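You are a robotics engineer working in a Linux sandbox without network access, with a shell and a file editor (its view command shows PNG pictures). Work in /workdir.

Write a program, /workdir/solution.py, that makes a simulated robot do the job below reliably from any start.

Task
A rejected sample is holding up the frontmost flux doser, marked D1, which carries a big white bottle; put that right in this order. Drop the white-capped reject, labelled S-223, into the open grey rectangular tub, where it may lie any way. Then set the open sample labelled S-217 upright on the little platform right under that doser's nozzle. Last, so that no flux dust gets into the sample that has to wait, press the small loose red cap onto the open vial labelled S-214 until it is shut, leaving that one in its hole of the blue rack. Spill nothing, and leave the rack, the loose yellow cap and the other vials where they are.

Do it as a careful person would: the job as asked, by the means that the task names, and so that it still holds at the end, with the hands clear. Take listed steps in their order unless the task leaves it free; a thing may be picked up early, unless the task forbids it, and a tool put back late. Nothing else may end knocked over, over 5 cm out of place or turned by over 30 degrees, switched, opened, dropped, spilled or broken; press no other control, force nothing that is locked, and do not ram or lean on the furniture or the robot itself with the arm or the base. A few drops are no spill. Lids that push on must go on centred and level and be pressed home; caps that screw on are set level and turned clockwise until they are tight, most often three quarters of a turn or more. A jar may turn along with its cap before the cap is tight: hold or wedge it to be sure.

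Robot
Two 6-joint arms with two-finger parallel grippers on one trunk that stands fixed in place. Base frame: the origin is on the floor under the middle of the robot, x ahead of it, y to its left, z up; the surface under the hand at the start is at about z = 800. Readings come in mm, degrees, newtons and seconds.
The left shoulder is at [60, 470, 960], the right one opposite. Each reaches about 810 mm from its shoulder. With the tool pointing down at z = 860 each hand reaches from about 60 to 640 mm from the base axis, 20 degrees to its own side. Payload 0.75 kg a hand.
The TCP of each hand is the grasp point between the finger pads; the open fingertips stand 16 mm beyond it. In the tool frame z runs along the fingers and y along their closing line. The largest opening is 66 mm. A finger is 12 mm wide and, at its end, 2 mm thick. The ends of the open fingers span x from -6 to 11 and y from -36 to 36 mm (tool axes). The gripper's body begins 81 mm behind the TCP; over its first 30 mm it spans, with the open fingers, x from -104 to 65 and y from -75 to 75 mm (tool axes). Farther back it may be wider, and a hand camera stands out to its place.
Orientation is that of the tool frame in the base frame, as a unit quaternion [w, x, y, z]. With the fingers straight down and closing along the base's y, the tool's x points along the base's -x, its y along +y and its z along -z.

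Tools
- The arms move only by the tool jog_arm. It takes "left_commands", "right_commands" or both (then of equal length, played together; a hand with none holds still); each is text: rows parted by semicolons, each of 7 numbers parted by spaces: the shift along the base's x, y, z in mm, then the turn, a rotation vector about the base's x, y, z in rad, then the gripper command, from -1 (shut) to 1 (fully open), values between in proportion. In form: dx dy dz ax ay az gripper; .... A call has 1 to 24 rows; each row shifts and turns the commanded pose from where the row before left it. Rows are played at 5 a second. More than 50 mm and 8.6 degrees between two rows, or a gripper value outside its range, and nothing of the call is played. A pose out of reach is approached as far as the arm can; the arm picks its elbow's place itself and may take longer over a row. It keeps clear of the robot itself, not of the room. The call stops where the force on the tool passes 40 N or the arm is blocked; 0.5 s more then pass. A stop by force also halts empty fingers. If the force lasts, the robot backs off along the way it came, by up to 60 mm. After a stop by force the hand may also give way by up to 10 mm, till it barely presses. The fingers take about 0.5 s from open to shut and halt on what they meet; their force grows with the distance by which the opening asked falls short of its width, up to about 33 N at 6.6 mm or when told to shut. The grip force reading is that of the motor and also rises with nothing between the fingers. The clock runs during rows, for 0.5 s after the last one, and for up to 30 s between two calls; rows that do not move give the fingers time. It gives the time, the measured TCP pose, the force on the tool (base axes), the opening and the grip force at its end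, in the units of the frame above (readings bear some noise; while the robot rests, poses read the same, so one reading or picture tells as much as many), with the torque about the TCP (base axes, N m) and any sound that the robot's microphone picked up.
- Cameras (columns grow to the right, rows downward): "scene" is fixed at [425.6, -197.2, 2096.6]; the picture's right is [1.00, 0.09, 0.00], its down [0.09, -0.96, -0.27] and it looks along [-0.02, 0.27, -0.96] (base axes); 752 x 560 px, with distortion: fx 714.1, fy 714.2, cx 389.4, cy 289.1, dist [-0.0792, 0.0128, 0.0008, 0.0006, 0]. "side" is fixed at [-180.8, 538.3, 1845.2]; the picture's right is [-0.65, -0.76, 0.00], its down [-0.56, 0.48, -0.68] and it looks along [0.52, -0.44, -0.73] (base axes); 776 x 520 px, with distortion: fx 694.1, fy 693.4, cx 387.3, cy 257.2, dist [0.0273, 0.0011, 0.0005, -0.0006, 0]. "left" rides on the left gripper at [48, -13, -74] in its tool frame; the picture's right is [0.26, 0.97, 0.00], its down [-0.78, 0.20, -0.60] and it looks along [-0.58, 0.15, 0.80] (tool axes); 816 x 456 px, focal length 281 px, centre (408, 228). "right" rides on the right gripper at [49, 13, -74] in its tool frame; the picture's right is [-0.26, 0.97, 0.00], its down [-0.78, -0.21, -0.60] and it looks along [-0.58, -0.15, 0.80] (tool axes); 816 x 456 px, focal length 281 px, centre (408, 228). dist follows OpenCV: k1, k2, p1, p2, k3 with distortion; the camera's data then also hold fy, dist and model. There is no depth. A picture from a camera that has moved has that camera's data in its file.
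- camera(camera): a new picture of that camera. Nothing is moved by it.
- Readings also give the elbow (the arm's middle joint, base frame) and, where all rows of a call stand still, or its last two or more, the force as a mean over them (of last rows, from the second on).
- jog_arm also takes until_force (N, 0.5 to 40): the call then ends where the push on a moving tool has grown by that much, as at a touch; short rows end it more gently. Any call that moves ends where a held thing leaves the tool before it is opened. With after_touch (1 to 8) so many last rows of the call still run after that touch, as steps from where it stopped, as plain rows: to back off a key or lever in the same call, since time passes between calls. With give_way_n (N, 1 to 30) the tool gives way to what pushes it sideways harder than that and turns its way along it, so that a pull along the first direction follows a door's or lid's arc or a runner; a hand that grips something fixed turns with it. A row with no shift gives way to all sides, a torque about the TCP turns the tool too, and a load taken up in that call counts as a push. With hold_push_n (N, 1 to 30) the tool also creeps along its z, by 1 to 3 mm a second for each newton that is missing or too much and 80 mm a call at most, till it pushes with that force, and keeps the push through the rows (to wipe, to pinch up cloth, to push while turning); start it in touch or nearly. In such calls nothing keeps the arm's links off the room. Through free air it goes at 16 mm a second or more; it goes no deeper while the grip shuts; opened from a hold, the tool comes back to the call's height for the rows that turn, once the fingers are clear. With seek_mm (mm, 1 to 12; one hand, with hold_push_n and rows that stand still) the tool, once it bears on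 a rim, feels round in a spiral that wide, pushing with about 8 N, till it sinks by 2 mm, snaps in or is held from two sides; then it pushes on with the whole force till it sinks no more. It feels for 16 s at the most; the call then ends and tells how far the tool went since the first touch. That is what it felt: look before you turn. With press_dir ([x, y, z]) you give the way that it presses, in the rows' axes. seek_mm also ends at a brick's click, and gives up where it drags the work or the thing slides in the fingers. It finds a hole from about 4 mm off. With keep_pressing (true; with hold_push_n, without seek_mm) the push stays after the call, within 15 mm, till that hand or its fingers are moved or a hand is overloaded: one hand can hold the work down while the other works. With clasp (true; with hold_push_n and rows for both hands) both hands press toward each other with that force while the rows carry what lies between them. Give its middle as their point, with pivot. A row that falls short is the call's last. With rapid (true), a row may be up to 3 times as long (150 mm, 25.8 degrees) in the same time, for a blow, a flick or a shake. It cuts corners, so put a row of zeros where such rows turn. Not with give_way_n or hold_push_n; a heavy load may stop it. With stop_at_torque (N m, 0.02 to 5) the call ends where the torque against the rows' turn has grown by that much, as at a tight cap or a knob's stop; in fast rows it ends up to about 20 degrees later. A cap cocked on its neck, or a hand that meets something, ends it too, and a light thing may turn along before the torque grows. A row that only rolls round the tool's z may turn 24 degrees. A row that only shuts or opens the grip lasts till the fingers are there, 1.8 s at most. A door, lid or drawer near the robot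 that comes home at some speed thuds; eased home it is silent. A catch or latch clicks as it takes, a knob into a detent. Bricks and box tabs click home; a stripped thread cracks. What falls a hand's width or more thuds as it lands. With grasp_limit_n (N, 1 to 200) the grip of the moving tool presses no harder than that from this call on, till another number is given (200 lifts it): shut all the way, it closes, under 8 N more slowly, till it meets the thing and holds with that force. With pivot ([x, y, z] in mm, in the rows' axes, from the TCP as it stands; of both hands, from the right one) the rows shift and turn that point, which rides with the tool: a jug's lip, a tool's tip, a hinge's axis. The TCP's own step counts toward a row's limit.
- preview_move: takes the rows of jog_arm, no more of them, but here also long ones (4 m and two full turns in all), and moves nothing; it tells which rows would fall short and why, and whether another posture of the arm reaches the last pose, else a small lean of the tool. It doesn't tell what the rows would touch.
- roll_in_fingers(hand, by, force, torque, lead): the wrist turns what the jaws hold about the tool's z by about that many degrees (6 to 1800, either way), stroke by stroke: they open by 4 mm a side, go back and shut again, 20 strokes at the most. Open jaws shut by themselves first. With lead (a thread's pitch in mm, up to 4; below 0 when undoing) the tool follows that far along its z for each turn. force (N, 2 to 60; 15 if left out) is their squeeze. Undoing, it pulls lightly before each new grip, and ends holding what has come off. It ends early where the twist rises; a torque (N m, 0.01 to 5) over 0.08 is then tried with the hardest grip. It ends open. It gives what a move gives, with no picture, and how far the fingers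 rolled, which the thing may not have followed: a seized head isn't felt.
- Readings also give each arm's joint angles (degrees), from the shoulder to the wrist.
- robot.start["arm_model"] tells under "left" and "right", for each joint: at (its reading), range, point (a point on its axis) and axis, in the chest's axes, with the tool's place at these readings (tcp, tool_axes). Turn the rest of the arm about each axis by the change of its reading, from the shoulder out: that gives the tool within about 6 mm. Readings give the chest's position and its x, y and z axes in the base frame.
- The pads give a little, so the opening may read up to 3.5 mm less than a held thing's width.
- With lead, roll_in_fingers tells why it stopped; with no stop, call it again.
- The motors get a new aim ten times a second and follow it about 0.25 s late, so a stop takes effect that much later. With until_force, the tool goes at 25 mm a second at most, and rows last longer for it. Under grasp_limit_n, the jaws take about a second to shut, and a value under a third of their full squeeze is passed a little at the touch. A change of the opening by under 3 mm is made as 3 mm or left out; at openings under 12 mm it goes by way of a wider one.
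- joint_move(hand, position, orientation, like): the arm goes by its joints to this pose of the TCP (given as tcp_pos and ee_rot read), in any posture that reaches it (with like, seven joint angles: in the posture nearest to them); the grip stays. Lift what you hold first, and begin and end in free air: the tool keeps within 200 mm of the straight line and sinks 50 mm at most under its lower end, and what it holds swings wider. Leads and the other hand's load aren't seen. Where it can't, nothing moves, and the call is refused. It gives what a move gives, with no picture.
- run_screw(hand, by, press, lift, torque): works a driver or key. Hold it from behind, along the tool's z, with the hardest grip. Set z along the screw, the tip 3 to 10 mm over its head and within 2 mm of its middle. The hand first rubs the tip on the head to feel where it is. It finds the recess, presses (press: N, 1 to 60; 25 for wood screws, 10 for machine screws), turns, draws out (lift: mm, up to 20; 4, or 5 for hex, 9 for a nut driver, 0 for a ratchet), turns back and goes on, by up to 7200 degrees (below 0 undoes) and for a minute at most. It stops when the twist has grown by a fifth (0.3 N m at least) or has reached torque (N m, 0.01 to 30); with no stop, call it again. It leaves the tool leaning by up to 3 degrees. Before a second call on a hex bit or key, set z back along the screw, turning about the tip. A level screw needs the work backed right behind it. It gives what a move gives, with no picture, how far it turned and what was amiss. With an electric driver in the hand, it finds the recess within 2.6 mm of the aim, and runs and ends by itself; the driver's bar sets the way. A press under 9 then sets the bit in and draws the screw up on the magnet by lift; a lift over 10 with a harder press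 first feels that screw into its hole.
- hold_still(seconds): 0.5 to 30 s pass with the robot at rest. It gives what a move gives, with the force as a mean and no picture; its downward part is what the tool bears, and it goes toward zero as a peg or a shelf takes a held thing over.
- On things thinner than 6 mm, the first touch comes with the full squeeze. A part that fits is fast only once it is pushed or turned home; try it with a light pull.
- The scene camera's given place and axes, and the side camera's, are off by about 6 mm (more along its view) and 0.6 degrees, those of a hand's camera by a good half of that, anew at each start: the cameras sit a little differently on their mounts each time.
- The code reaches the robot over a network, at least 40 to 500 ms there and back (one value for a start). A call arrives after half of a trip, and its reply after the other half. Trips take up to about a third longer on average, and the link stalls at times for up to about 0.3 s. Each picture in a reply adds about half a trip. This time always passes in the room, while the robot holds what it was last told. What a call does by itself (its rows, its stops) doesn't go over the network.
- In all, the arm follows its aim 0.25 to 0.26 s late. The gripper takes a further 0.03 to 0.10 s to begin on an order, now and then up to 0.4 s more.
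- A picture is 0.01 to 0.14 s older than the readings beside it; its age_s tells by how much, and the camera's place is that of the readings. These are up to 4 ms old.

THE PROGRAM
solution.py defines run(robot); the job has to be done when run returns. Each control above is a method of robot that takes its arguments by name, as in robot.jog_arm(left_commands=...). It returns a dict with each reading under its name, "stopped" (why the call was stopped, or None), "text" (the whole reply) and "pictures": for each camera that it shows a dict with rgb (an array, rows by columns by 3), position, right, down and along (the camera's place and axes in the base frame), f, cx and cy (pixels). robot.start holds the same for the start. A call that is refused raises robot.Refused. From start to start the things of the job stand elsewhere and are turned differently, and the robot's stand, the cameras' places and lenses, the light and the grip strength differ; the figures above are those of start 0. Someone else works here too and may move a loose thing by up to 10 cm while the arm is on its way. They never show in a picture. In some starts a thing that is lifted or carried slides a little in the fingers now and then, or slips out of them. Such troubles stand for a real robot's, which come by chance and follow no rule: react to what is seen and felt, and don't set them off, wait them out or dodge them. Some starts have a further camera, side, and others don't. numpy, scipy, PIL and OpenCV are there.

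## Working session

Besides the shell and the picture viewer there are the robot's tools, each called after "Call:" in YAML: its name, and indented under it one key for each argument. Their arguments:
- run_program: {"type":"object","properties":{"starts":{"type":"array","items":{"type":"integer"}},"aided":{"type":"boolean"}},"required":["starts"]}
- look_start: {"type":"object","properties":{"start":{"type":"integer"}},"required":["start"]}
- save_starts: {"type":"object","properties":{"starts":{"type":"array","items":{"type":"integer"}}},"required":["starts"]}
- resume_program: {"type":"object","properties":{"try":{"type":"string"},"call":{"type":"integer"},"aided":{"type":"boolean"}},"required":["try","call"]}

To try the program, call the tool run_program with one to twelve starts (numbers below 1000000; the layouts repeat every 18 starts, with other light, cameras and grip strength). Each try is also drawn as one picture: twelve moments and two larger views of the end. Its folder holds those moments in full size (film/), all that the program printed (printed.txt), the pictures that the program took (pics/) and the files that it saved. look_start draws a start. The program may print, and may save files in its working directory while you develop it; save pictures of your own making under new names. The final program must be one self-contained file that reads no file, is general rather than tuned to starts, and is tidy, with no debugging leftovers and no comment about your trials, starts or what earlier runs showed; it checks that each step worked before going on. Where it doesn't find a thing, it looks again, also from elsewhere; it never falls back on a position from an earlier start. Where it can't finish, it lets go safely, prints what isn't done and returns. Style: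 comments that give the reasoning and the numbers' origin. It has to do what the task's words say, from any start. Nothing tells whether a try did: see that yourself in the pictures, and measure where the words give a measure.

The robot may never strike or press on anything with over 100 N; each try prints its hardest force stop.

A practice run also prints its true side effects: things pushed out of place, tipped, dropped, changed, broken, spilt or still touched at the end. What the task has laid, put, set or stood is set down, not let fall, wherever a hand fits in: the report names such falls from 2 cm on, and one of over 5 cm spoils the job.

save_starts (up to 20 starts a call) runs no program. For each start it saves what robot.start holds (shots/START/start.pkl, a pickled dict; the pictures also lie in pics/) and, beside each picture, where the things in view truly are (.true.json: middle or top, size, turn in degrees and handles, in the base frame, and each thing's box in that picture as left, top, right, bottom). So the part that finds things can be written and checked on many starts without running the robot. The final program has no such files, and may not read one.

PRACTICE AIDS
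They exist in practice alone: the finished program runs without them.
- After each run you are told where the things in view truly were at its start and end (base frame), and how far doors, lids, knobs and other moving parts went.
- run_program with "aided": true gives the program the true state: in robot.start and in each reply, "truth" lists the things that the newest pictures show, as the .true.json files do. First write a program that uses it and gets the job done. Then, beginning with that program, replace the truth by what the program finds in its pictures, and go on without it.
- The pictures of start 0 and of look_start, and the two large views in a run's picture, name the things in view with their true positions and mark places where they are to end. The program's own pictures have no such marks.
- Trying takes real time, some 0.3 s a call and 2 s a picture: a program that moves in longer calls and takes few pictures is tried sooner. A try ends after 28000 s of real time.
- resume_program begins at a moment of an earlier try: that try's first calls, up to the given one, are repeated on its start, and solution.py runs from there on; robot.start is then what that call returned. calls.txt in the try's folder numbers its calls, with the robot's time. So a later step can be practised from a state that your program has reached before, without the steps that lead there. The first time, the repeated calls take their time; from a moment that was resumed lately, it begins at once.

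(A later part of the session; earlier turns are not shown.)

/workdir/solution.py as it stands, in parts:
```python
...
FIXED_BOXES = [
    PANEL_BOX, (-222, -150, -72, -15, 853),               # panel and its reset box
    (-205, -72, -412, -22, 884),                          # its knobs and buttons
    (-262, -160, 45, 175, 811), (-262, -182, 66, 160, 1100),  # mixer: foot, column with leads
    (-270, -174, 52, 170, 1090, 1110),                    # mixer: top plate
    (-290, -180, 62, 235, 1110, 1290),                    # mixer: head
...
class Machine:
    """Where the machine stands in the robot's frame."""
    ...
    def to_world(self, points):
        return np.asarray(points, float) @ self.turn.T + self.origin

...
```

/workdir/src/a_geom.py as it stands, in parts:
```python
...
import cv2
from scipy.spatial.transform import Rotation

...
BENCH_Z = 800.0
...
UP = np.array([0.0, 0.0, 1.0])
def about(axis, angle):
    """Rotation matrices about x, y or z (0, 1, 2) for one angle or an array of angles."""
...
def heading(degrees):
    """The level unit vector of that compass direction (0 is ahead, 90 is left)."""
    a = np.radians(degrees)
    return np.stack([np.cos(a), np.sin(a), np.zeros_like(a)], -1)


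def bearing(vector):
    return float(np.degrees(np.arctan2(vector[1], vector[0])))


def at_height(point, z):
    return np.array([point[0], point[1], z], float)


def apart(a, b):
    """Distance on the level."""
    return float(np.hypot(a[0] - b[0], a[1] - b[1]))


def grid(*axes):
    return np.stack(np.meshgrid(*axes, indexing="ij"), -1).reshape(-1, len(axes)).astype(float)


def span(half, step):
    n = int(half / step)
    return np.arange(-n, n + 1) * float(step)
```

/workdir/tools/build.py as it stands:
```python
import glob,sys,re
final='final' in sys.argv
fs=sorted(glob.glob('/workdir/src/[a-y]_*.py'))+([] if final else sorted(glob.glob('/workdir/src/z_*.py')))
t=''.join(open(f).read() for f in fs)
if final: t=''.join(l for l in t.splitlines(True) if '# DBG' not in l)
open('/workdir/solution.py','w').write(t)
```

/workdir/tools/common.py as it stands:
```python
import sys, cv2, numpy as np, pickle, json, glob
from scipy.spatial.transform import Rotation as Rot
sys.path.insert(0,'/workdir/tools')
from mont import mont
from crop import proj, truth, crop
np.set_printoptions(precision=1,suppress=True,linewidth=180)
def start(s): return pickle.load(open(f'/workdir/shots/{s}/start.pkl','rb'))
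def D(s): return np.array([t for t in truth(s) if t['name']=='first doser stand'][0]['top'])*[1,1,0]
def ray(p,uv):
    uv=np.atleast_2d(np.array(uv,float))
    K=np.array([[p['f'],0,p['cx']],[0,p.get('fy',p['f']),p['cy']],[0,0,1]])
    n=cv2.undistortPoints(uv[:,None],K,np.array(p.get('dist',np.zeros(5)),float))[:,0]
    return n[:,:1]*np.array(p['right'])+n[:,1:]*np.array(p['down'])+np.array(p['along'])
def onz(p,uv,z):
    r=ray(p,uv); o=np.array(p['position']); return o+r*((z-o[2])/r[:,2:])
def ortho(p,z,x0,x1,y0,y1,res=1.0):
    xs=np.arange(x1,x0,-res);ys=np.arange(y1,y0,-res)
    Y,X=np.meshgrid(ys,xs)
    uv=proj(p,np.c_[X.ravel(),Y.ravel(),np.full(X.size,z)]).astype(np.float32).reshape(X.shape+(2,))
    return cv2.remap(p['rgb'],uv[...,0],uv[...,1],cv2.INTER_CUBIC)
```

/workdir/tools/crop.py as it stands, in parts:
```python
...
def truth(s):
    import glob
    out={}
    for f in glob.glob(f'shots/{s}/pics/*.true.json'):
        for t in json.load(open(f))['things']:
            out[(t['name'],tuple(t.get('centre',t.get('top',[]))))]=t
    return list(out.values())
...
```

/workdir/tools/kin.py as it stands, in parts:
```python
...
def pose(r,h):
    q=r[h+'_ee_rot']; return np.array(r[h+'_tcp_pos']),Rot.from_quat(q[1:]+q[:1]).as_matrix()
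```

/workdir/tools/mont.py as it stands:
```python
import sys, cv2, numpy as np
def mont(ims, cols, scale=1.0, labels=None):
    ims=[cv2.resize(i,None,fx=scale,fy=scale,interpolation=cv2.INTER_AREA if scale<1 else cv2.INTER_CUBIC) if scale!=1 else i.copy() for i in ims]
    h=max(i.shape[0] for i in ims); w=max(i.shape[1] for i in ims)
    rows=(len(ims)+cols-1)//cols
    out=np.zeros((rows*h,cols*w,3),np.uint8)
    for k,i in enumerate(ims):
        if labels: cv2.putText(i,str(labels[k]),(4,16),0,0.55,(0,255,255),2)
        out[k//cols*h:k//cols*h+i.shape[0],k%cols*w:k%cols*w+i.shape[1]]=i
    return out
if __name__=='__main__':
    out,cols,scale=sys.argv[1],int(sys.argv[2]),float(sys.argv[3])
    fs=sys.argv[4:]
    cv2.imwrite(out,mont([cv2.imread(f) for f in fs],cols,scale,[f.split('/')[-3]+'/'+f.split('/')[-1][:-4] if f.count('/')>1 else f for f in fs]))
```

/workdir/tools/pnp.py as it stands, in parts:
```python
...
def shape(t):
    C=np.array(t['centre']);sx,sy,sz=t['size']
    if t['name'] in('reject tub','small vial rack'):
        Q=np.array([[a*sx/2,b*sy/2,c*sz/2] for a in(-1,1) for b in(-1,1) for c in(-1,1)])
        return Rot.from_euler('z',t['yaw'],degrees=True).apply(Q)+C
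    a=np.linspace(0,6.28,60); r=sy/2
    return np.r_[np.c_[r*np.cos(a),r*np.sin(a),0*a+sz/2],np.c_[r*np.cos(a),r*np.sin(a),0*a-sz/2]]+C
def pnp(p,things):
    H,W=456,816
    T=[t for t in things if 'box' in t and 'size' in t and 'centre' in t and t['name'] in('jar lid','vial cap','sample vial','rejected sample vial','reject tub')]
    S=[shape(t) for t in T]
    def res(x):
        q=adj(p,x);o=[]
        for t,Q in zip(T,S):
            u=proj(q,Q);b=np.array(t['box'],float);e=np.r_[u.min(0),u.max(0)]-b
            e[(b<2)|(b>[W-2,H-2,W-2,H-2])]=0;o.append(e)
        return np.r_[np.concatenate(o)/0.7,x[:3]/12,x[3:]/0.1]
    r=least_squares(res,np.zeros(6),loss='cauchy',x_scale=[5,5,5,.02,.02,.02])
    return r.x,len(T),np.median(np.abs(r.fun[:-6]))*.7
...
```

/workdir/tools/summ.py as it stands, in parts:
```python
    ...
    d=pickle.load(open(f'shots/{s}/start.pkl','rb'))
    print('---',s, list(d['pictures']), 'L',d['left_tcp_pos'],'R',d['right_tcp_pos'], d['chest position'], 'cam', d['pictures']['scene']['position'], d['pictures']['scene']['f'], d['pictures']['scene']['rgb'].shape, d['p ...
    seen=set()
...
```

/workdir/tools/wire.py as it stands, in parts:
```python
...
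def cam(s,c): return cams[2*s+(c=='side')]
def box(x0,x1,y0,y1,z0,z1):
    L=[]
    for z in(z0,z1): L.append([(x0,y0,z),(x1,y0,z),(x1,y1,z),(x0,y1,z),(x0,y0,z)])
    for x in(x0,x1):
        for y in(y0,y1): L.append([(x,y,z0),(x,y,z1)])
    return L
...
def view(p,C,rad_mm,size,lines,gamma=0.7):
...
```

```bash
cd /workdir; cat > src/d_arm.py <<'E'


# ---------------------------------------------------------------------------
# The arms
# ---------------------------------------------------------------------------
# A pose is (x, y, z, azimuth, pitch) in mm and degrees: the TCP, the compass direction in
# which the fingers lean, and how far they point down. They always close on the level.
def pose_of(point, azimuth, pitch):
    return np.r_[point, azimuth, pitch].astype(float)


def shifted(pose, by):
    return pose + np.r_[by, 0, 0]


def tool_axes(pose):
    return about(2, np.radians(pose[..., 3])) @ about(1, np.radians(pose[..., 4] + 90))


def between(a, b, mm, degrees):
    """Poses from just after a up to b, in steps no longer than these."""
    n = int(max(np.linalg.norm((b - a)[:3]) / mm, np.hypot(*(b - a)[3:]) / degrees)) + 1
    return a + (b - a) * np.arange(1, n + 1)[:, None] / n


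class Linkage:
    """One arm's geometry, taken from the robot's own arm model.

    Joints, in radians: base, shoulder, elbow, forearm roll, wrist pitch, wrist roll.
    """

    def __init__(self, start, hand):
        model = start["arm_model"][hand]
        points = np.array(model["point"], float)
        self.shoulder = np.array(start["chest position"]) + points[1]
        self.upper = np.linalg.norm(points[3] - points[1])
        self.fore = np.linalg.norm(points[5] - points[3])
        self.hand = np.linalg.norm(np.array(model["tcp"]) - points[5])

    def forward(self, q):
        """(elbow, wrist, TCP, tool axes) for joints q."""
        base = about(2, q[..., 0])
        elbow = self.shoulder + (base @ about(1, q[..., 1]))[..., 2] * self.upper
        forearm = base @ about(1, q[..., 1] + q[..., 2] - np.pi / 2)
        wrist = elbow + forearm[..., 0] * self.fore
        axes = forearm @ about(0, q[..., 3]) @ about(1, q[..., 4]) @ about(0, q[..., 5]) @ about(1, np.pi / 2)
        return elbow, wrist, wrist + axes[..., 2] * self.hand, axes

    def inverse(self, tcp, axes):
        """Joints with the elbow up and the wrist bent forward; the elbow is straight beyond reach."""
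        w = tcp - axes[..., 2] * self.hand - self.shoulder
        d = np.linalg.norm(w, axis=-1)
        a, b = self.upper, self.fore
        base = np.arctan2(w[..., 1], w[..., 0])
        shoulder = np.arccos(w[..., 2] / d) - np.arccos(np.clip((a * a + d * d - b * b) / (2 * a * d), -1, 1))
        elbow = np.pi - np.arccos(np.clip((a * a + b * b - d * d) / (2 * a * b), -1, 1))
        forearm = about(2, base) @ about(1, shoulder + elbow - np.pi / 2)
        m = np.swapaxes(forearm, -1, -2) @ axes @ about(1, -np.pi / 2)
        return np.stack([base, shoulder, elbow, np.arctan2(m[..., 1, 0], -m[..., 2, 0]),
                         np.arccos(np.clip(m[..., 0, 0], -1, 1)), np.arctan2(m[..., 0, 1], m[..., 0, 2])], -1)

    @staticmethod
    def slack(q):
        """Degrees left to the nearest joint limit, to a straight elbow or to a straight wrist."""
        low, high = (-150, -80, 14, -170, 14, -170), (150, 78, 160, 170, 121, 170)
        q = np.degrees(q)
        return np.minimum(q - low, high - q).min(-1)


def hand_hull(gap):
    """Points on the hand's outside in tool axes: (body, fingers). The sizes are those of the
    robot's description, and for the parts behind it as measured in the fixed cameras."""
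    rail = grid([-26, 30], span(75, 18.75), [-108, -76])
    wrist = grid([-25, 25], [-32, 0, 32], [-215, -190, -165, -140, -115])
    bracket = np.array([(x, y, z) for y in (-23, 0, 23)
                        for x, z in ((-88, -92), (-106, -112), (-106, -132), (-75, -150), (-55, -112))])
    camera = grid([40, 65], [-26, 0, 26], [-95, -72])
    fingers = np.array([(x * side, (gap / 2 + y) * hand, z) for side in (-1, 1) for hand in (-1, 1)
                        for x, y, z in ((6, 2, 16), (11, 7, -6), (19, 15, -32), (28, 24, -58), (28, 0, -58))])
    return np.r_[rail, wrist, bracket, camera], fingers


class Room:
    """The obstacles, as upright boxes."""

    def __init__(self, machine):
        self.boxes = {}
        for k, (x0, x1, y0, y1, *z) in enumerate(FIXED_BOXES):
            z0, z1 = z if len(z) == 2 else (BENCH_Z, z[0])
            middle = machine.to_world([(x0 + x1) / 2, (y0 + y1) / 2, 0])
            self.put(k, middle, machine.yaw, x1 - x0, y1 - y0, z1, z0)

    def put(self, name, middle, yaw, length, width, top, bottom=BENCH_Z):
        self.boxes[name] = (at_height(middle, (top + bottom) / 2), about(2, np.radians(yaw)),
                            np.array([length, width, top - bottom]) / 2)

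    def distance(self, points, ignore=()):
        nearest = np.full(points.shape[:-1], np.inf)
        flat = points.reshape(-1, 3)
        low, high = flat.min(0), flat.max(0)
        for name, (middle, turn, half) in self.boxes.items():
            extent = np.abs(turn) @ half + 120  # farther boxes do not matter
            if name in ignore or (middle + extent < low).any() or (middle - extent > high).any():
                continue
            over = np.abs((points - middle) @ turn) - half
            outside = np.sqrt((np.maximum(over, 0) ** 2).sum(-1))
            nearest = np.minimum(nearest, outside + np.minimum(over.max(-1), 0))
        return np.minimum(nearest, 120)


class Stuck(Exception):
    """A step cannot be done."""


class Arm:
    # The joints' friction leaves each joint behind its command. Rows: moving down (-) and up (+)
    # in angle; in degrees, as measured in slow steps. The shoulder's share when it lifts the arm
    # grows with the reach, and is added in lag().
    LAG = np.radians([[-0.15, 0.0, -0.7, -0.1, -0.4, -0.1], [0.3, -0.05, 0.0, 0.3, 0.1, 0.3]])
    LIFT_LAG = np.radians(0.0048)  # per mm of reach
    OPEN = 66.0

    def __init__(self, robot, hand):
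        self.robot, self.hand = robot, hand
        self.link = Linkage(robot.start, hand)
        # What the hand's camera has shown of the readings' error: true = turn @ read, read + shift.
        self.turn, self.shift = np.eye(3), np.zeros(3)
        self.learnt = np.zeros((2, 6))
        self.rising = np.ones(6, int)
        self.opening = self.OPEN
        self.load = np.zeros((0, 3))  # points on a held thing, in tool axes
        self.read(robot.start)
        self.command = self.q.copy()
        y = self.axes[:, 1]
        self.pose = pose_of(self.tcp, bearing(y) - 90, 90)

    def read(self, reply):
        w, x, y, z = reply[self.hand + "_ee_rot"]
        self.read_tcp = np.array(reply[self.hand + "_tcp_pos"], float)
        self.read_axes = Rotation.from_quat([x, y, z, w]).as_matrix()
        self.q = self.link.inverse(self.read_tcp, self.read_axes)
        self.gap = reply[self.hand + "_finger_gap"]
        self.force = np.array(reply[self.hand + "_wrist_force"], float)
        self.reply = reply  # DBG

    @property
    def tcp(self):
        return self.read_tcp + self.shift

    @property
    def axes(self):
        return self.turn @ self.read_axes

    def joints(self, poses):
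        return self.link.inverse(poses[..., :3] - self.shift, self.turn.T @ tool_axes(poses))

    # --- planning ---

    def clearance(self, room, poses, ignore=(), fingers=True, gap=None):
        """For each pose, the least distance of arm, hand and load from the obstacles;
        negative where the arm cannot take the pose."""
        q = self.joints(poses)
        elbow, wrist = (p + self.shift for p in self.link.forward(q)[:2])
        # Balls along the links: (share of the link, radius).
        upper, fore = np.array([(0.5, 30), (0.75, 30), (1, 52)]), np.array(
            [(0.15, 48), (0.3, 42), (0.45, 22), (0.6, 22), (0.72, 34), (0.86, 38), (1, 38)])
        balls = np.concatenate([a[..., None, :] + (b - a)[..., None, :] * parts[:, :1] for a, b, parts in
                                ((self.link.shoulder + 0 * elbow, elbow, upper), (elbow, wrist, fore))], -2)
        body, tips = hand_hull(max(self.gap, self.opening) if gap is None else gap)
        hull = np.r_[body, tips, self.load] if fingers else body
        hull = poses[..., None, :3] + hull @ np.swapaxes(tool_axes(poses), -1, -2)
        radii = np.r_[upper[:, 1], fore[:, 1], np.zeros(hull.shape[-2])]
        points = np.concatenate([balls, hull], -2)
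        free = room.distance(points, ignore)
        if "bench" not in ignore:
            free = np.minimum(free, points[..., 2] - BENCH_Z)
        slack = self.link.slack(q)
        return np.where(slack < 0, slack - 50, (free - radii).min(-1))

    def route(self, room, goal, margin=40.0):
        """Corners of a short way to the goal that keeps the margin where it can."""
        start = self.pose
        ends = np.minimum(self.clearance(room, np.array([start, goal])), margin)

        def cost(a, b):
            poses = between(a, b, 15, 5)
            # Near either end no more room can be asked for than there is at that end.
            wanted = np.minimum(margin, np.minimum(*(room_there - 2 + 0.25 * np.linalg.norm(poses[:, :3] - end[:3], axis=1)
                                                     for room_there, end in zip(ends, (start, goal)))))
            free = self.clearance(room, poses)
            jumps = np.abs(np.diff(self.joints(np.r_[[a], poses]), axis=0)).max() > 0.6
            if jumps or (free < np.minimum(wanted, 12)).any() or (free < -50).any():
                return np.inf
            return len(poses) + (np.maximum(wanted - free, 0) ** 2).sum() / 25

        direct = cost(start, goal)
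        if direct < len(between(start, goal, 15, 5)) + 2:
            return [goal]
        # Otherwise search a graph of free poses scattered round both ends, and above them.
        random = np.random.default_rng(0)
        nodes = start + (goal - start) * random.choice([0, 0, 0.25, 0.5, 0.75, 1, 1], (900, 1))
        size = random.uniform(0.1, 1, (900, 1))
        nodes += size * random.uniform([-220, -220, -30, -50, -25], [120, 220, 380, 50, 25], (900, 5))
        if len(self.load):  # a load keeps its lean
            nodes[:, 4] = np.clip(nodes[:, 4], *sorted((start[4], goal[4])))
        raised = [shifted(end, UP * h) for end in (start, goal) for h in (50, 100, 170)]
        nodes = np.r_[raised, nodes]
        nodes = np.r_[[start, goal], nodes[self.clearance(room, nodes) > 0.7 * margin][:130]]
        # Edges start at their bare length and are only checked once a shortest way uses them.
        steps = np.abs(nodes[:, None] - nodes)
        costs = np.maximum(np.linalg.norm(steps[..., :3], axis=2) / 15, np.hypot(steps[..., 3], steps[..., 4]) / 5)
        costs += np.maximum(np.abs(self.joints(nodes)[:, None] - self.joints(nodes)).max(2) - 3.3, 0) * 1e3 + 1
        checked = {}
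        best = (direct, [goal])
        for _ in range(1500):
            before = dijkstra(costs, indices=0, return_predecessors=True)[1]
            way = [1]
            while way[0] > 0:
                way.insert(0, before[way[0]])
            if way[0] < 0:
                break
            edges = list(zip(way, way[1:]))
            if sum(costs[e] for e in edges) * 1.25 >= best[0]:
                break
            for i, j in edges:
                if (i, j) not in checked:
                    checked[i, j] = costs[i, j] = cost(nodes[i], nodes[j]) + 1
            total = sum(costs[e] for e in edges)
            if total < best[0]:
                best = (total, list(nodes[way[1:]]))
        if not np.isfinite(best[0]):
            raise Stuck("the %s arm finds no free way" % self.hand)
        return best[1]

    # --- moving ---

    def lag(self, q, rising):
        lag = (self.LAG + self.learnt)[rising, np.arange(6)]
        if not rising[1]:
            lag[1] -= self.LIFT_LAG * apart(self.link.forward(q)[2], self.link.shoulder)
        return lag

    def send(self, commands, **options):
        """Play these joint commands as rows of jog_arm. Returns why it was stopped, or None."""
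        grip = 2 * self.opening / self.OPEN - 1
        rows, last = [], self.command
        for q in commands:
            (p0, p1), (r0, r1) = self.link.forward(np.array([last, q]))[2:]
            shift, turn = p1 - p0, Rotation.from_matrix(r1 @ r0.T).as_rotvec()
            n = int(max(np.linalg.norm(shift) / 48, np.linalg.norm(turn) / 0.145)) + 1  # the limits of a row
            text = " ".join("%.5f" % v for v in (*shift / n, *turn / n, grip))
            rows += [(text, last + (q - last) * (k + 1) / n) for k in range(n)]
            last = q
        for k in range(0, len(rows), 24):
            call = rows[k:k + 24]
            reply = self.robot.jog_arm(**{self.hand + "_commands": ";".join(text for text, _ in call)}, **options)
            self.read(reply)
            self.command = call[-1][1]
            if reply["stopped"]:
                note("stopped", reply["stopped"], reply["text"][:200])  # DBG
                self.command = self.q.copy()
                return reply["stopped"]
        return None

    def follow(self, poses, learn=True):
        """Go through these poses with each joint's command led by its lag."""
        path = self.joints(np.asarray(poses))
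        commands, last, began = [], self.q, self.q
        since = self.q.copy()  # where each joint last turned back
        for q in path:
            moves = np.abs(q - last) > 0.0008
            rising = np.where(moves, q > last, self.rising).astype(int)
            since = np.where(rising != self.rising, last, since)
            if rising[1] != self.rising[1] and not commands:
                commands.append(last + self.lag(last, rising))  # take up the shoulder's play first
            self.rising, last = rising, np.where(moves, q, last)
            commands.append(q + self.lag(q, rising))
        stopped = self.send(commands)
        self.pose = np.array(poses[-1], float)
        if stopped:
            return stopped
        if learn:
            # What a joint still lacks, its lag that way was short of.
            told = np.abs(path[-1] - since) > 0.0008
            self.learnt[self.rising, np.arange(6)] += np.where(told, path[-1] - self.q, 0) * 0.8
            self.learnt = np.clip(self.learnt, -0.03, 0.03)
        note("   follow", self.hand, self.pose, "err", self.tcp - self.pose[:3], "lag", np.degrees(self.command - self.q), self.rising, "F", self.force)  # DBG
        return None

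    def slide(self, goal, step=12.0, learn=True):
        """A straight move."""
        return self.follow(between(self.pose, goal, step, step / 4), learn)

    def settle(self, tolerance=1.0, tries=6):
        """Close in on the present pose. Returns the distance that is left."""
        for _ in range(tries):
            if np.linalg.norm(self.tcp - self.pose[:3]) < tolerance:
                break
            self.follow([self.pose])
        return float(np.linalg.norm(self.tcp - self.pose[:3]))

    def travel(self, room, goal, step=30.0):
        poses, last = [], self.pose
        for corner in self.route(room, goal):
            poses += list(between(last, corner, step, step / 4)) + [corner]  # the pause keeps the corner sharp
            last = corner
        return self.follow(poses)

    def grip(self, opening, wait=3, **options):
        self.opening = opening
        return self.send([self.command] * wait, **options)
E
sed -i 's/^from scipy.spatial.transform import Rotation/from scipy.sparse.csgraph import dijkstra\nfrom scipy.spatial.transform import Rotation/' src/a_geom.py
cat > src/z_debug.py <<'E'


np.set_printoptions(precision=1, suppress=True, linewidth=220)
def note(*a):
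    print(*[("%.2f" % x) if isinstance(x, float) else x for x in a])
E
python3 tools/build.py; cat > /tmp/t.py <<'E'
import sys,time; sys.path.insert(0,'/workdir/tools'); sys.path.insert(0,'/workdir')
from common import *
from solution import *
class Fake: pass
def setup(s):
    r=Fake();r.start=start(s);m=Machine(D(s),0);room=Room(m)
    T=truth(s);tub=[t for t in T if t['name']=='reject tub'][0];v=[t for t in T if t['name']=='sample vial' and t['centre'][2]==831][0]
    room.put('tub',tub['centre'],tub['yaw'],85,70,912)
    return r,m,room,np.array(v['centre']),tub
for s in range(18):
    r,m,room,v,tub=setup(s);a=Arm(r,'left')
    az=np.arange(-10,75,5.)
    best=[]
    for z in az:
        g=pose_of(m.to_world([0,0,1035]),z,25)
        P=np.array([shifted(g,-heading(z)*d+UP*h) for d in(0,40,90) for h in(0,20)])
        best.append(a.clearance(room,P,fingers=False,ignore=(9,10,11)).min())
    k=int(np.argmax(best)); 
    az2=np.arange(-150,70,10.)
    c=[a.clearance(room,np.array([shifted(pose_of(at_height(v,842),z,25),-heading(z)*d+UP*h) for d in(0,30) for h in(0,60)]),ignore=('bench',)).min() for z in az2]
    k2=int(np.argmax(c))
    print(s,D(s)[:2],'doser',np.array(best).astype(int)[2:15],az[k],'| vial',np.maximum(np.array(c),-1).astype(int),az2[k2])
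    t0=time.time()
    g1=shifted(pose_of(m.to_world([0,0,1045]),az[k],25),-heading(az[k])*90);g2=pose_of(at_height(v,950),az2[k2],25)
    out=[]
    for g in (pose_of((240,500,1150),0,90),g1,g2,g1):
        w=a.route(room,g);P=np.concatenate([between(x,y,10,3) for x,y in zip([a.pose]+w,w)]);out.append((len(w),int(a.clearance(room,P).min()),len(P),int(P[:,2].max()),round(time.time()-t0,1)));a.pose=g
        if g is g2:a.load=np.array([[40,0,18.]])
    print('     ',out)
E
python3 /tmp/t.py | sed 's/  */ /g'
```

```text
0 [706. 320.] doser [ -9 -5 8 21 33 38 39 41 46 -64 -64 -64 -64] 40.0 | vial [ 1 -1 -1 -1 3 9 13 18 -1 -1 -1 -1 -1 -1 7 6 6 0 -1 -1 -1 -1] -80.0
 [(1, 68, 19, 1205, 0.0), (3, 31, 53, 1147, 1.0), (3, 35, 50, 1079, 1.4), (3, -50, 52, 1135, 1.7)]
1 [706. 420.] doser [-57 -50 8 21 33 46 57 68 68 68 68 -56 -64] 35.0 | vial [-1 -1 -1 -1 -1 -1 -1 -1 -1 -1 -1 -1 -1 -1 -1 -1 -1 -1 -1 -1 -1 -1] 0.0
 [(1, 68, 21, 1200, 0.0), (2, 42, 46, 1147, 0.2), (1, 25, 21, 1040, 0.2), (1, 30, 21, 1045, 0.2)]
2 [756. 470.] doser [-60 -55 8 21 33 46 57 68 68 -64 -64 -64 -64] 35.0 | vial [-1 -1 -1 -1 -1 -1 -1 -1 -1 -1 -1 -1 -1 -1 -1 -1 0 0 1 3 2 2] 40.0
 [(1, 68, 23, 1200, 0.0), (2, 39, 49, 1147, 0.1), (1, 26, 32, 1042, 0.2), (1, 29, 32, 1045, 0.2)]
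3 [706. 220.] doser [-16 -5 8 10 13 -64 -64 -64 -64 -64 -64 -64 -64] 20.0 | vial [-1 -1 -1 -1 -1 -1 5 23 40 44 -1 -1 50 50 34 18 4 -1 -1 -1 -1 -1] -30.0
 [(1, 18, 7, 1156, 0.0), (2, 32, 63, 1190, 1.8), (1, 34, 27, 1041, 1.8), (1, 33, 27, 1045, 1.8)]
4 [706. 270.] doser [ -9 -5 8 21 25 23 23 -64 -64 -64 -64 -64 -64] 20.0 | vial [-1 -1 -1 -1 -1 15 52 61 68 -1 -1 -1 68 68 68 68 68 68 68 68 68 61] -70.0
 [(1, 18, 7, 1156, 0.0), (2, 33, 59, 1190, 1.5), (3, 34, 40, 1079, 1.7), (4, -50, 47, 1135, 2.3)]
5 [706. 320.] doser [ -9 -5 8 21 33 38 39 41 46 -64 -64 -64 -64] 40.0 | vial [ 7 -1 -1 -1 22 36 37 39 -1 -1 -1 -1 -1 -1 45 41 38 37 36 21 5 -1] -10.0
 [(1, 68, 19, 1199, 0.0), (3, 31, 53, 1147, 1.0), (1, 41, 35, 1042, 1.0), (1, 41, 35, 1045, 1.0)]
6 [706. 320.] doser [ -9 -5 8 21 33 38 39 41 46 -64 -64 -64 -64] 40.0 | vial [ 4 9 -1 -1 10 46 68 68 -1 -1 -1 -1 -1 68 68 68 68 65 49 33 19 11] -90.0
 [(1, 18, 7, 1157, 0.0), (3, 31, 53, 1147, 1.0), (2, 41, 46, 1133, 1.1), (3, 39, 58, 1178, 2.1)]
7 [706. 220.] doser [-16 -5 8 10 13 -64 -64 -64 -64 -64 -64 -64 -64] 20.0 | vial [-1 -1 -1 -1 -1 -1 -1 -1 9 0 -1 -1 -1 -1 -1 -1 -1 -1 -1 -1 -1 -1] -70.0
 [(1, 18, 7, 1157, 0.0), (2, 32, 63, 1190, 1.8), (2, 34, 37, 1067, 2.0), (4, 33, 46, 1135, 2.6)]
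8 [706. 320.] doser [ -9 -5 8 21 33 38 39 41 46 -64 -64 -64 -64] 40.0 | vial [-1 -1 -1 -1 -1 -1 -1 -1 11 15 -1 -1 -1 26 26 15 10 -1 -1 -1 -1 -1] -10.0
 [(1, 68, 18, 1204, 0.0), (3, 31, 53, 1147, 1.0), (1, 58, 24, 1041, 1.0), (1, 49, 24, 1045, 1.0)]
9 [706. 320.] doser [ -9 -5 8 21 33 38 39 41 46 -64 -64 -64 -64] 40.0 | vial [10 25 11 13 39 68 68 68 -1 -1 -1 -1 -1 68 68 68 68 68 68 58 45 26] -100.0
 [(1, 17, 7, 1156, 0.0), (3, 31, 53, 1147, 1.0), (2, 42, 48, 1133, 1.1), (3, 44, 61, 1178, 2.2)]
10 [756. 370.] doser [-50 -5 8 21 33 46 57 -64 -64 -64 -64 -64 -64] 30.0 | vial [ 4 5 8 18 23 25 29 34 41 -1 -1 -1 -1 24 22 21 14 2 -1 -1 -1 -1] -70.0
 [(1, 68, 7, 1157, 0.0), (2, 36, 52, 1148, 0.2), (3, 52, 44, 1079, 0.4), (2, 50, 51, 1135, 1.2)]
11 [706. 370.] doser [-50 -5 8 21 33 46 55 58 62 64 -64 -64 -64] 45.0 | vial [-1 -1 -1 -1 -1 -1 31 50 67 -1 -1 -1 -1 -1 68 68 68 68 57 43 34 18] -10.0
 [(1, 68, 19, 1203, 0.0), (2, 44, 50, 1147, 0.4), (1, 59, 30, 1041, 0.4), (1, 50, 30, 1045, 0.4)]
12 [706. 320.] doser [ -9 -5 8 21 33 38 39 41 46 -64 -64 -64 -64] 40.0 | vial [-1 -1 -1 -1 -1 19 6 -1 -1 -1 -1 -1 -1 -1 -1 -1 -1 -1 -1 -1 -1 -1] -100.0
 [(1, 18, 7, 1157, 0.0), (3, 31, 53, 1147, 1.3), (3, 28, 49, 1079, 1.5), (3, 33, 60, 1178, 2.5)]
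13 [706. 220.] doser [-16 -5 8 10 13 -64 -64 -64 -64 -64 -64 -64 -64] 20.0 | vial [-1 -1 -1 -1 -1 -1 -1 5 22 26 -1 -1 32 34 20 8 -1 -1 -1 -1 -1 -1] -20.0
 [(1, 17, 7, 1156, 0.0), (2, 32, 63, 1190, 1.8), (1, 33, 24, 1041, 1.8), (1, 33, 24, 1045, 1.8)]
14 [706. 220.] doser [-16 -5 8 10 13 -64 -64 -64 -64 -64 -64 -64 -64] 20.0 | vial [-1 -1 -1 -1 3 15 37 52 65 -1 -1 63 49 35 23 7 -1 -1 -1 -1 -1 -1] -70.0
 [(1, 18, 7, 1156, 0.0), (2, 32, 63, 1190, 1.9), (2, 33, 44, 1065, 2.2), (2, 33, 48, 1128, 2.7)]
15 [706. 320.] doser [ -9 -5 8 21 33 38 39 41 46 -64 -64 -64 -64] 40.0 | vial [12 19 19 19 21 26 32 38 -1 -1 -1 41 34 28 22 19 19 20 18 15 7 -1] -40.0
 [(1, 18, 7, 1156, 0.0), (3, 31, 53, 1147, 1.1), (1, 44, 41, 1042, 1.1), (1, 44, 41, 1045, 1.1)]
16 [756. 320.] doser [ -9 -5 8 21 33 -58 -64 -64 -64 -64 -64 -64 -64] 20.0 | vial [-1 -1 -1 11 25 35 41 44 44 -1 -1 50 55 62 68 68 65 59 53 49 -1 -1] -10.0
 [(1, 68, 7, 1157, 0.0), (2, 32, 56, 1149, 0.5), (1, 36, 43, 1042, 0.5), (1, 33, 43, 1045, 0.5)]
17 [706. 220.] doser [-16 -5 8 10 13 -64 -64 -64 -64 -64 -64 -64 -64] 20.0 | vial [-1 -1 -1 -1 -1 9 46 61 56 -1 -1 48 49 35 22 10 -1 -1 -1 -1 -1 -1] -80.0
 [(1, 17, 7, 1156, 0.0), (2, 32, 63, 1190, 1.8), (2, 34, 43, 1067, 2.1), (2, 32, 46, 1135, 2.5)]
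```

```bash
cd /workdir; cat > /tmp/t2.py <<'E'
exec(open('/tmp/t.py').read().split('for s in range(18)')[0])
for s in (3,16,2):
  r,m,room,v,tub=setup(s);a=Arm(r,'left')
  for pitch in (18,25):
    for z in (15,20,25,30,35):
        g=pose_of(m.to_world([0,0,1035])-heading(z)*5,z,pitch)
        P=np.array([shifted(g,-heading(z)*d+UP*h) for d in(0,40,90) for h in(0,20)])
        q=np.degrees(a.joints(P[0]))
        print(s,pitch,z,a.clearance(room,P,fingers=False,ignore=(9,10,11)),q,[int(a.clearance(room,P[:4],fingers=False,ignore=[j for j in range(16) if j!=k]+['tub']).min()) for k in (4,5,6,9,10,11,12)])
E
python3 /tmp/t2.py | sed 's/  */ /g'
cat > /tmp/t3.py <<'E'
import sys; sys.path.insert(0,'/workdir/tools'); sys.path.insert(0,'/workdir')
from wire import *
from solution import FIXED_BOXES
L=[box(*(b if len(b)==6 else b[:4]+(800,b[4]))) for b in FIXED_BOXES[4:8]]
V=[(1,'side'),(8,'side'),(6,'side'),(5,'side'),(12,'scene'),(13,'scene')]
cv2.imwrite('view/a.png',mont([view(cam(*v),(-220,110,1180),190,480,L) for v in V],3,1,V))
E
python3 /tmp/t3.py
```

```text
3 18 15 [19.3 20.2 25.2 25.4 21.9 20.8] [-33.3 54.8 42.7 72.6 48.1 -83.9] [35, 19, 19, 51, 29, 52, 68]
3 18 20 [24.1 24.1 33.9 34.1 36.6 36. ] [-34.4 58.8 35.4 70.9 54.9 -82.3] [46, 30, 24, 50, 28, 51, 68]
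3 18 25 [22.4 21.1 45.8 45.9 51.8 51.3] [-35.3 64.1 25.4 69.2 62.1 -79.4] [47, 34, 21, 49, 28, 50, 68]
3 18 30 [-62.8 -64. 47.1 46.2 67. 66.7] [-36.1 76.4 1.2 66.1 71.9 -69.9] [-64, -64, -64, -64, -64, -64, -64]
3 18 35 [-64. -64. -64. -64. 68. -56.8] [-36.6 77.3 0. 67.9 77.1 -71.8] [-64, -64, -64, -64, -64, -64, -64]
3 25 15 [13.7 13.8 30.4 26.2 20.3 20.3] [-32.6 56. 36.2 59.2 51.2 -71.3] [35, 17, 13, 55, 15, 37, 68]
3 25 20 [18.3 17.6 36.1 38.5 34.1 34.1] [-33.6 60.4 27.9 59. 58.3 -71.1] [42, 26, 17, 54, 15, 36, 68]
3 25 25 [ 16.4 -64. 43. 42.7 48.8 48.8] [-34.5 67.4 14.5 58.3 66.7 -68.3] [-64, -64, -64, -64, -64, -64, -64]
3 25 30 [-64. -64. 40.9 -60. 63.6 63.6] [-35.3 75. 0. 58.4 75.1 -65.2] [-64, -64, -64, -64, -64, -64, -64]
3 25 35 [-64. -64. -64. -64. -64. -64.] [-35.9 75.3 0. 60.5 79.6 -68.3] [-64, -64, -64, -64, -64, -64, -64]
16 18 15 [37.9 39. 25.2 25.4 21.9 20.8] [-21.6 54.3 43.6 70.5 36.9 -79. ] [35, 25, 36, 51, 29, 52, 68]
16 18 20 [52.1 52.5 33.9 34.1 36.6 36. ] [-22.9 57.4 37.9 69.4 43.8 -78.6] [50, 33, 45, 50, 28, 51, 68]
16 18 25 [56.1 55.8 45.8 45.9 51.8 51.3] [-24.1 61.5 30.2 68. 50.9 -77.1] [61, 45, 55, 49, 28, 50, 68]
16 18 30 [ 60.1 -52.7 59. 59.1 67. 66.7] [-25.2 67.6 18.4 66.1 58.6 -73.6] [-52, -52, -52, -52, -52, -52, -52]
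16 18 35 [-64. -64. 67.8 67.5 68. 68. ] [-26. 77.1 0. 64.1 67.7 -67.2] [-64, -64, -64, -64, -64, -64, -64]
16 25 15 [37.2 41.2 30.4 26.2 20.3 20.3] [-21. 55.8 36.5 53.6 41.4 -62.6] [35, 26, 40, 55, 15, 37, 68]
16 25 20 [49.5 47.9 36.1 38.5 34.1 34.1] [-22.3 59.3 30. 54.8 48.3 -64.3] [49, 36, 47, 54, 15, 36, 68]
16 25 25 [ 49.4 -51.1 45.8 48. 48.8 48.8] [-23.5 64.4 20.3 54.9 56. -64.1] [-51, -51, -51, -51, -51, -51, -51]
16 25 30 [-64. -64. 57.5 59.2 63.6 63.6] [-24.5 74.8 0. 53.5 66.6 -58.8] [-64, -64, -64, -64, -64, -64, -64]
16 25 35 [-64. -64. -54.3 -64. 68. 68. ] [-25.3 75.1 0. 56.4 71. -62.6] [-64, -64, -64, -64, -64, -64, -64]
2 18 15 [55. 52.3 25.2 25.4 21.9 20.8] [ -5.7 46. 58.6 77.5 20.1 -83.3] [35, 25, 36, 51, 29, 52, 68]
2 18 20 [56.9 53.4 33.9 34.1 36.6 36. ] [ -7.4 47.5 56. 76.6 26.8 -84.2] [50, 33, 45, 50, 28, 51, 68]
2 18 25 [58.2 57.8 45.8 45.9 51.8 51.3] [ -9. 49.4 52.5 75.3 33.4 -84.4] [61, 45, 57, 49, 28, 50, 68]
2 18 30 [62.3 62.4 59. 59.1 67. 66.7] [-10.5 51.9 48.1 73.8 40. -84. ] [68, 58, 68, 48, 27, 50, 68]
2 18 35 [68. 68. 67.8 67.5 68. 68. ] [-11.8 55. 42.5 72.2 46.7 -83.1] [68, 67, 68, 47, 25, 49, 68]
2 25 15 [56.1 47. 30.4 26.2 20.3 20.3] [ -5.3 46.8 52.8 48.9 24.7 -55. ] [35, 26, 40, 55, 15, 37, 68]
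2 25 20 [58. 47.9 36.1 38.5 34.1 34.1] [ -7. 48.3 50.1 53.9 30.6 -61.9] [49, 36, 47, 54, 15, 36, 68]
2 25 25 [61.9 52.6 45.8 48. 48.8 48.8] [ -8.5 50.3 46.5 56.6 36.8 -66.2] [62, 45, 57, 53, 15, 35, 68]
2 25 30 [65.8 60.1 57.5 59.2 63.6 63.6] [ -9.9 52.9 41.8 58. 43.3 -68.8] [68, 57, 68, 51, 15, 36, 68]
2 25 35 [68. 68. 68. 68. 68. 68.] [-11.1 56.2 35.8 58.5 50. -70.1] [68, 68, 68, 50, 12, 35, 68]
```

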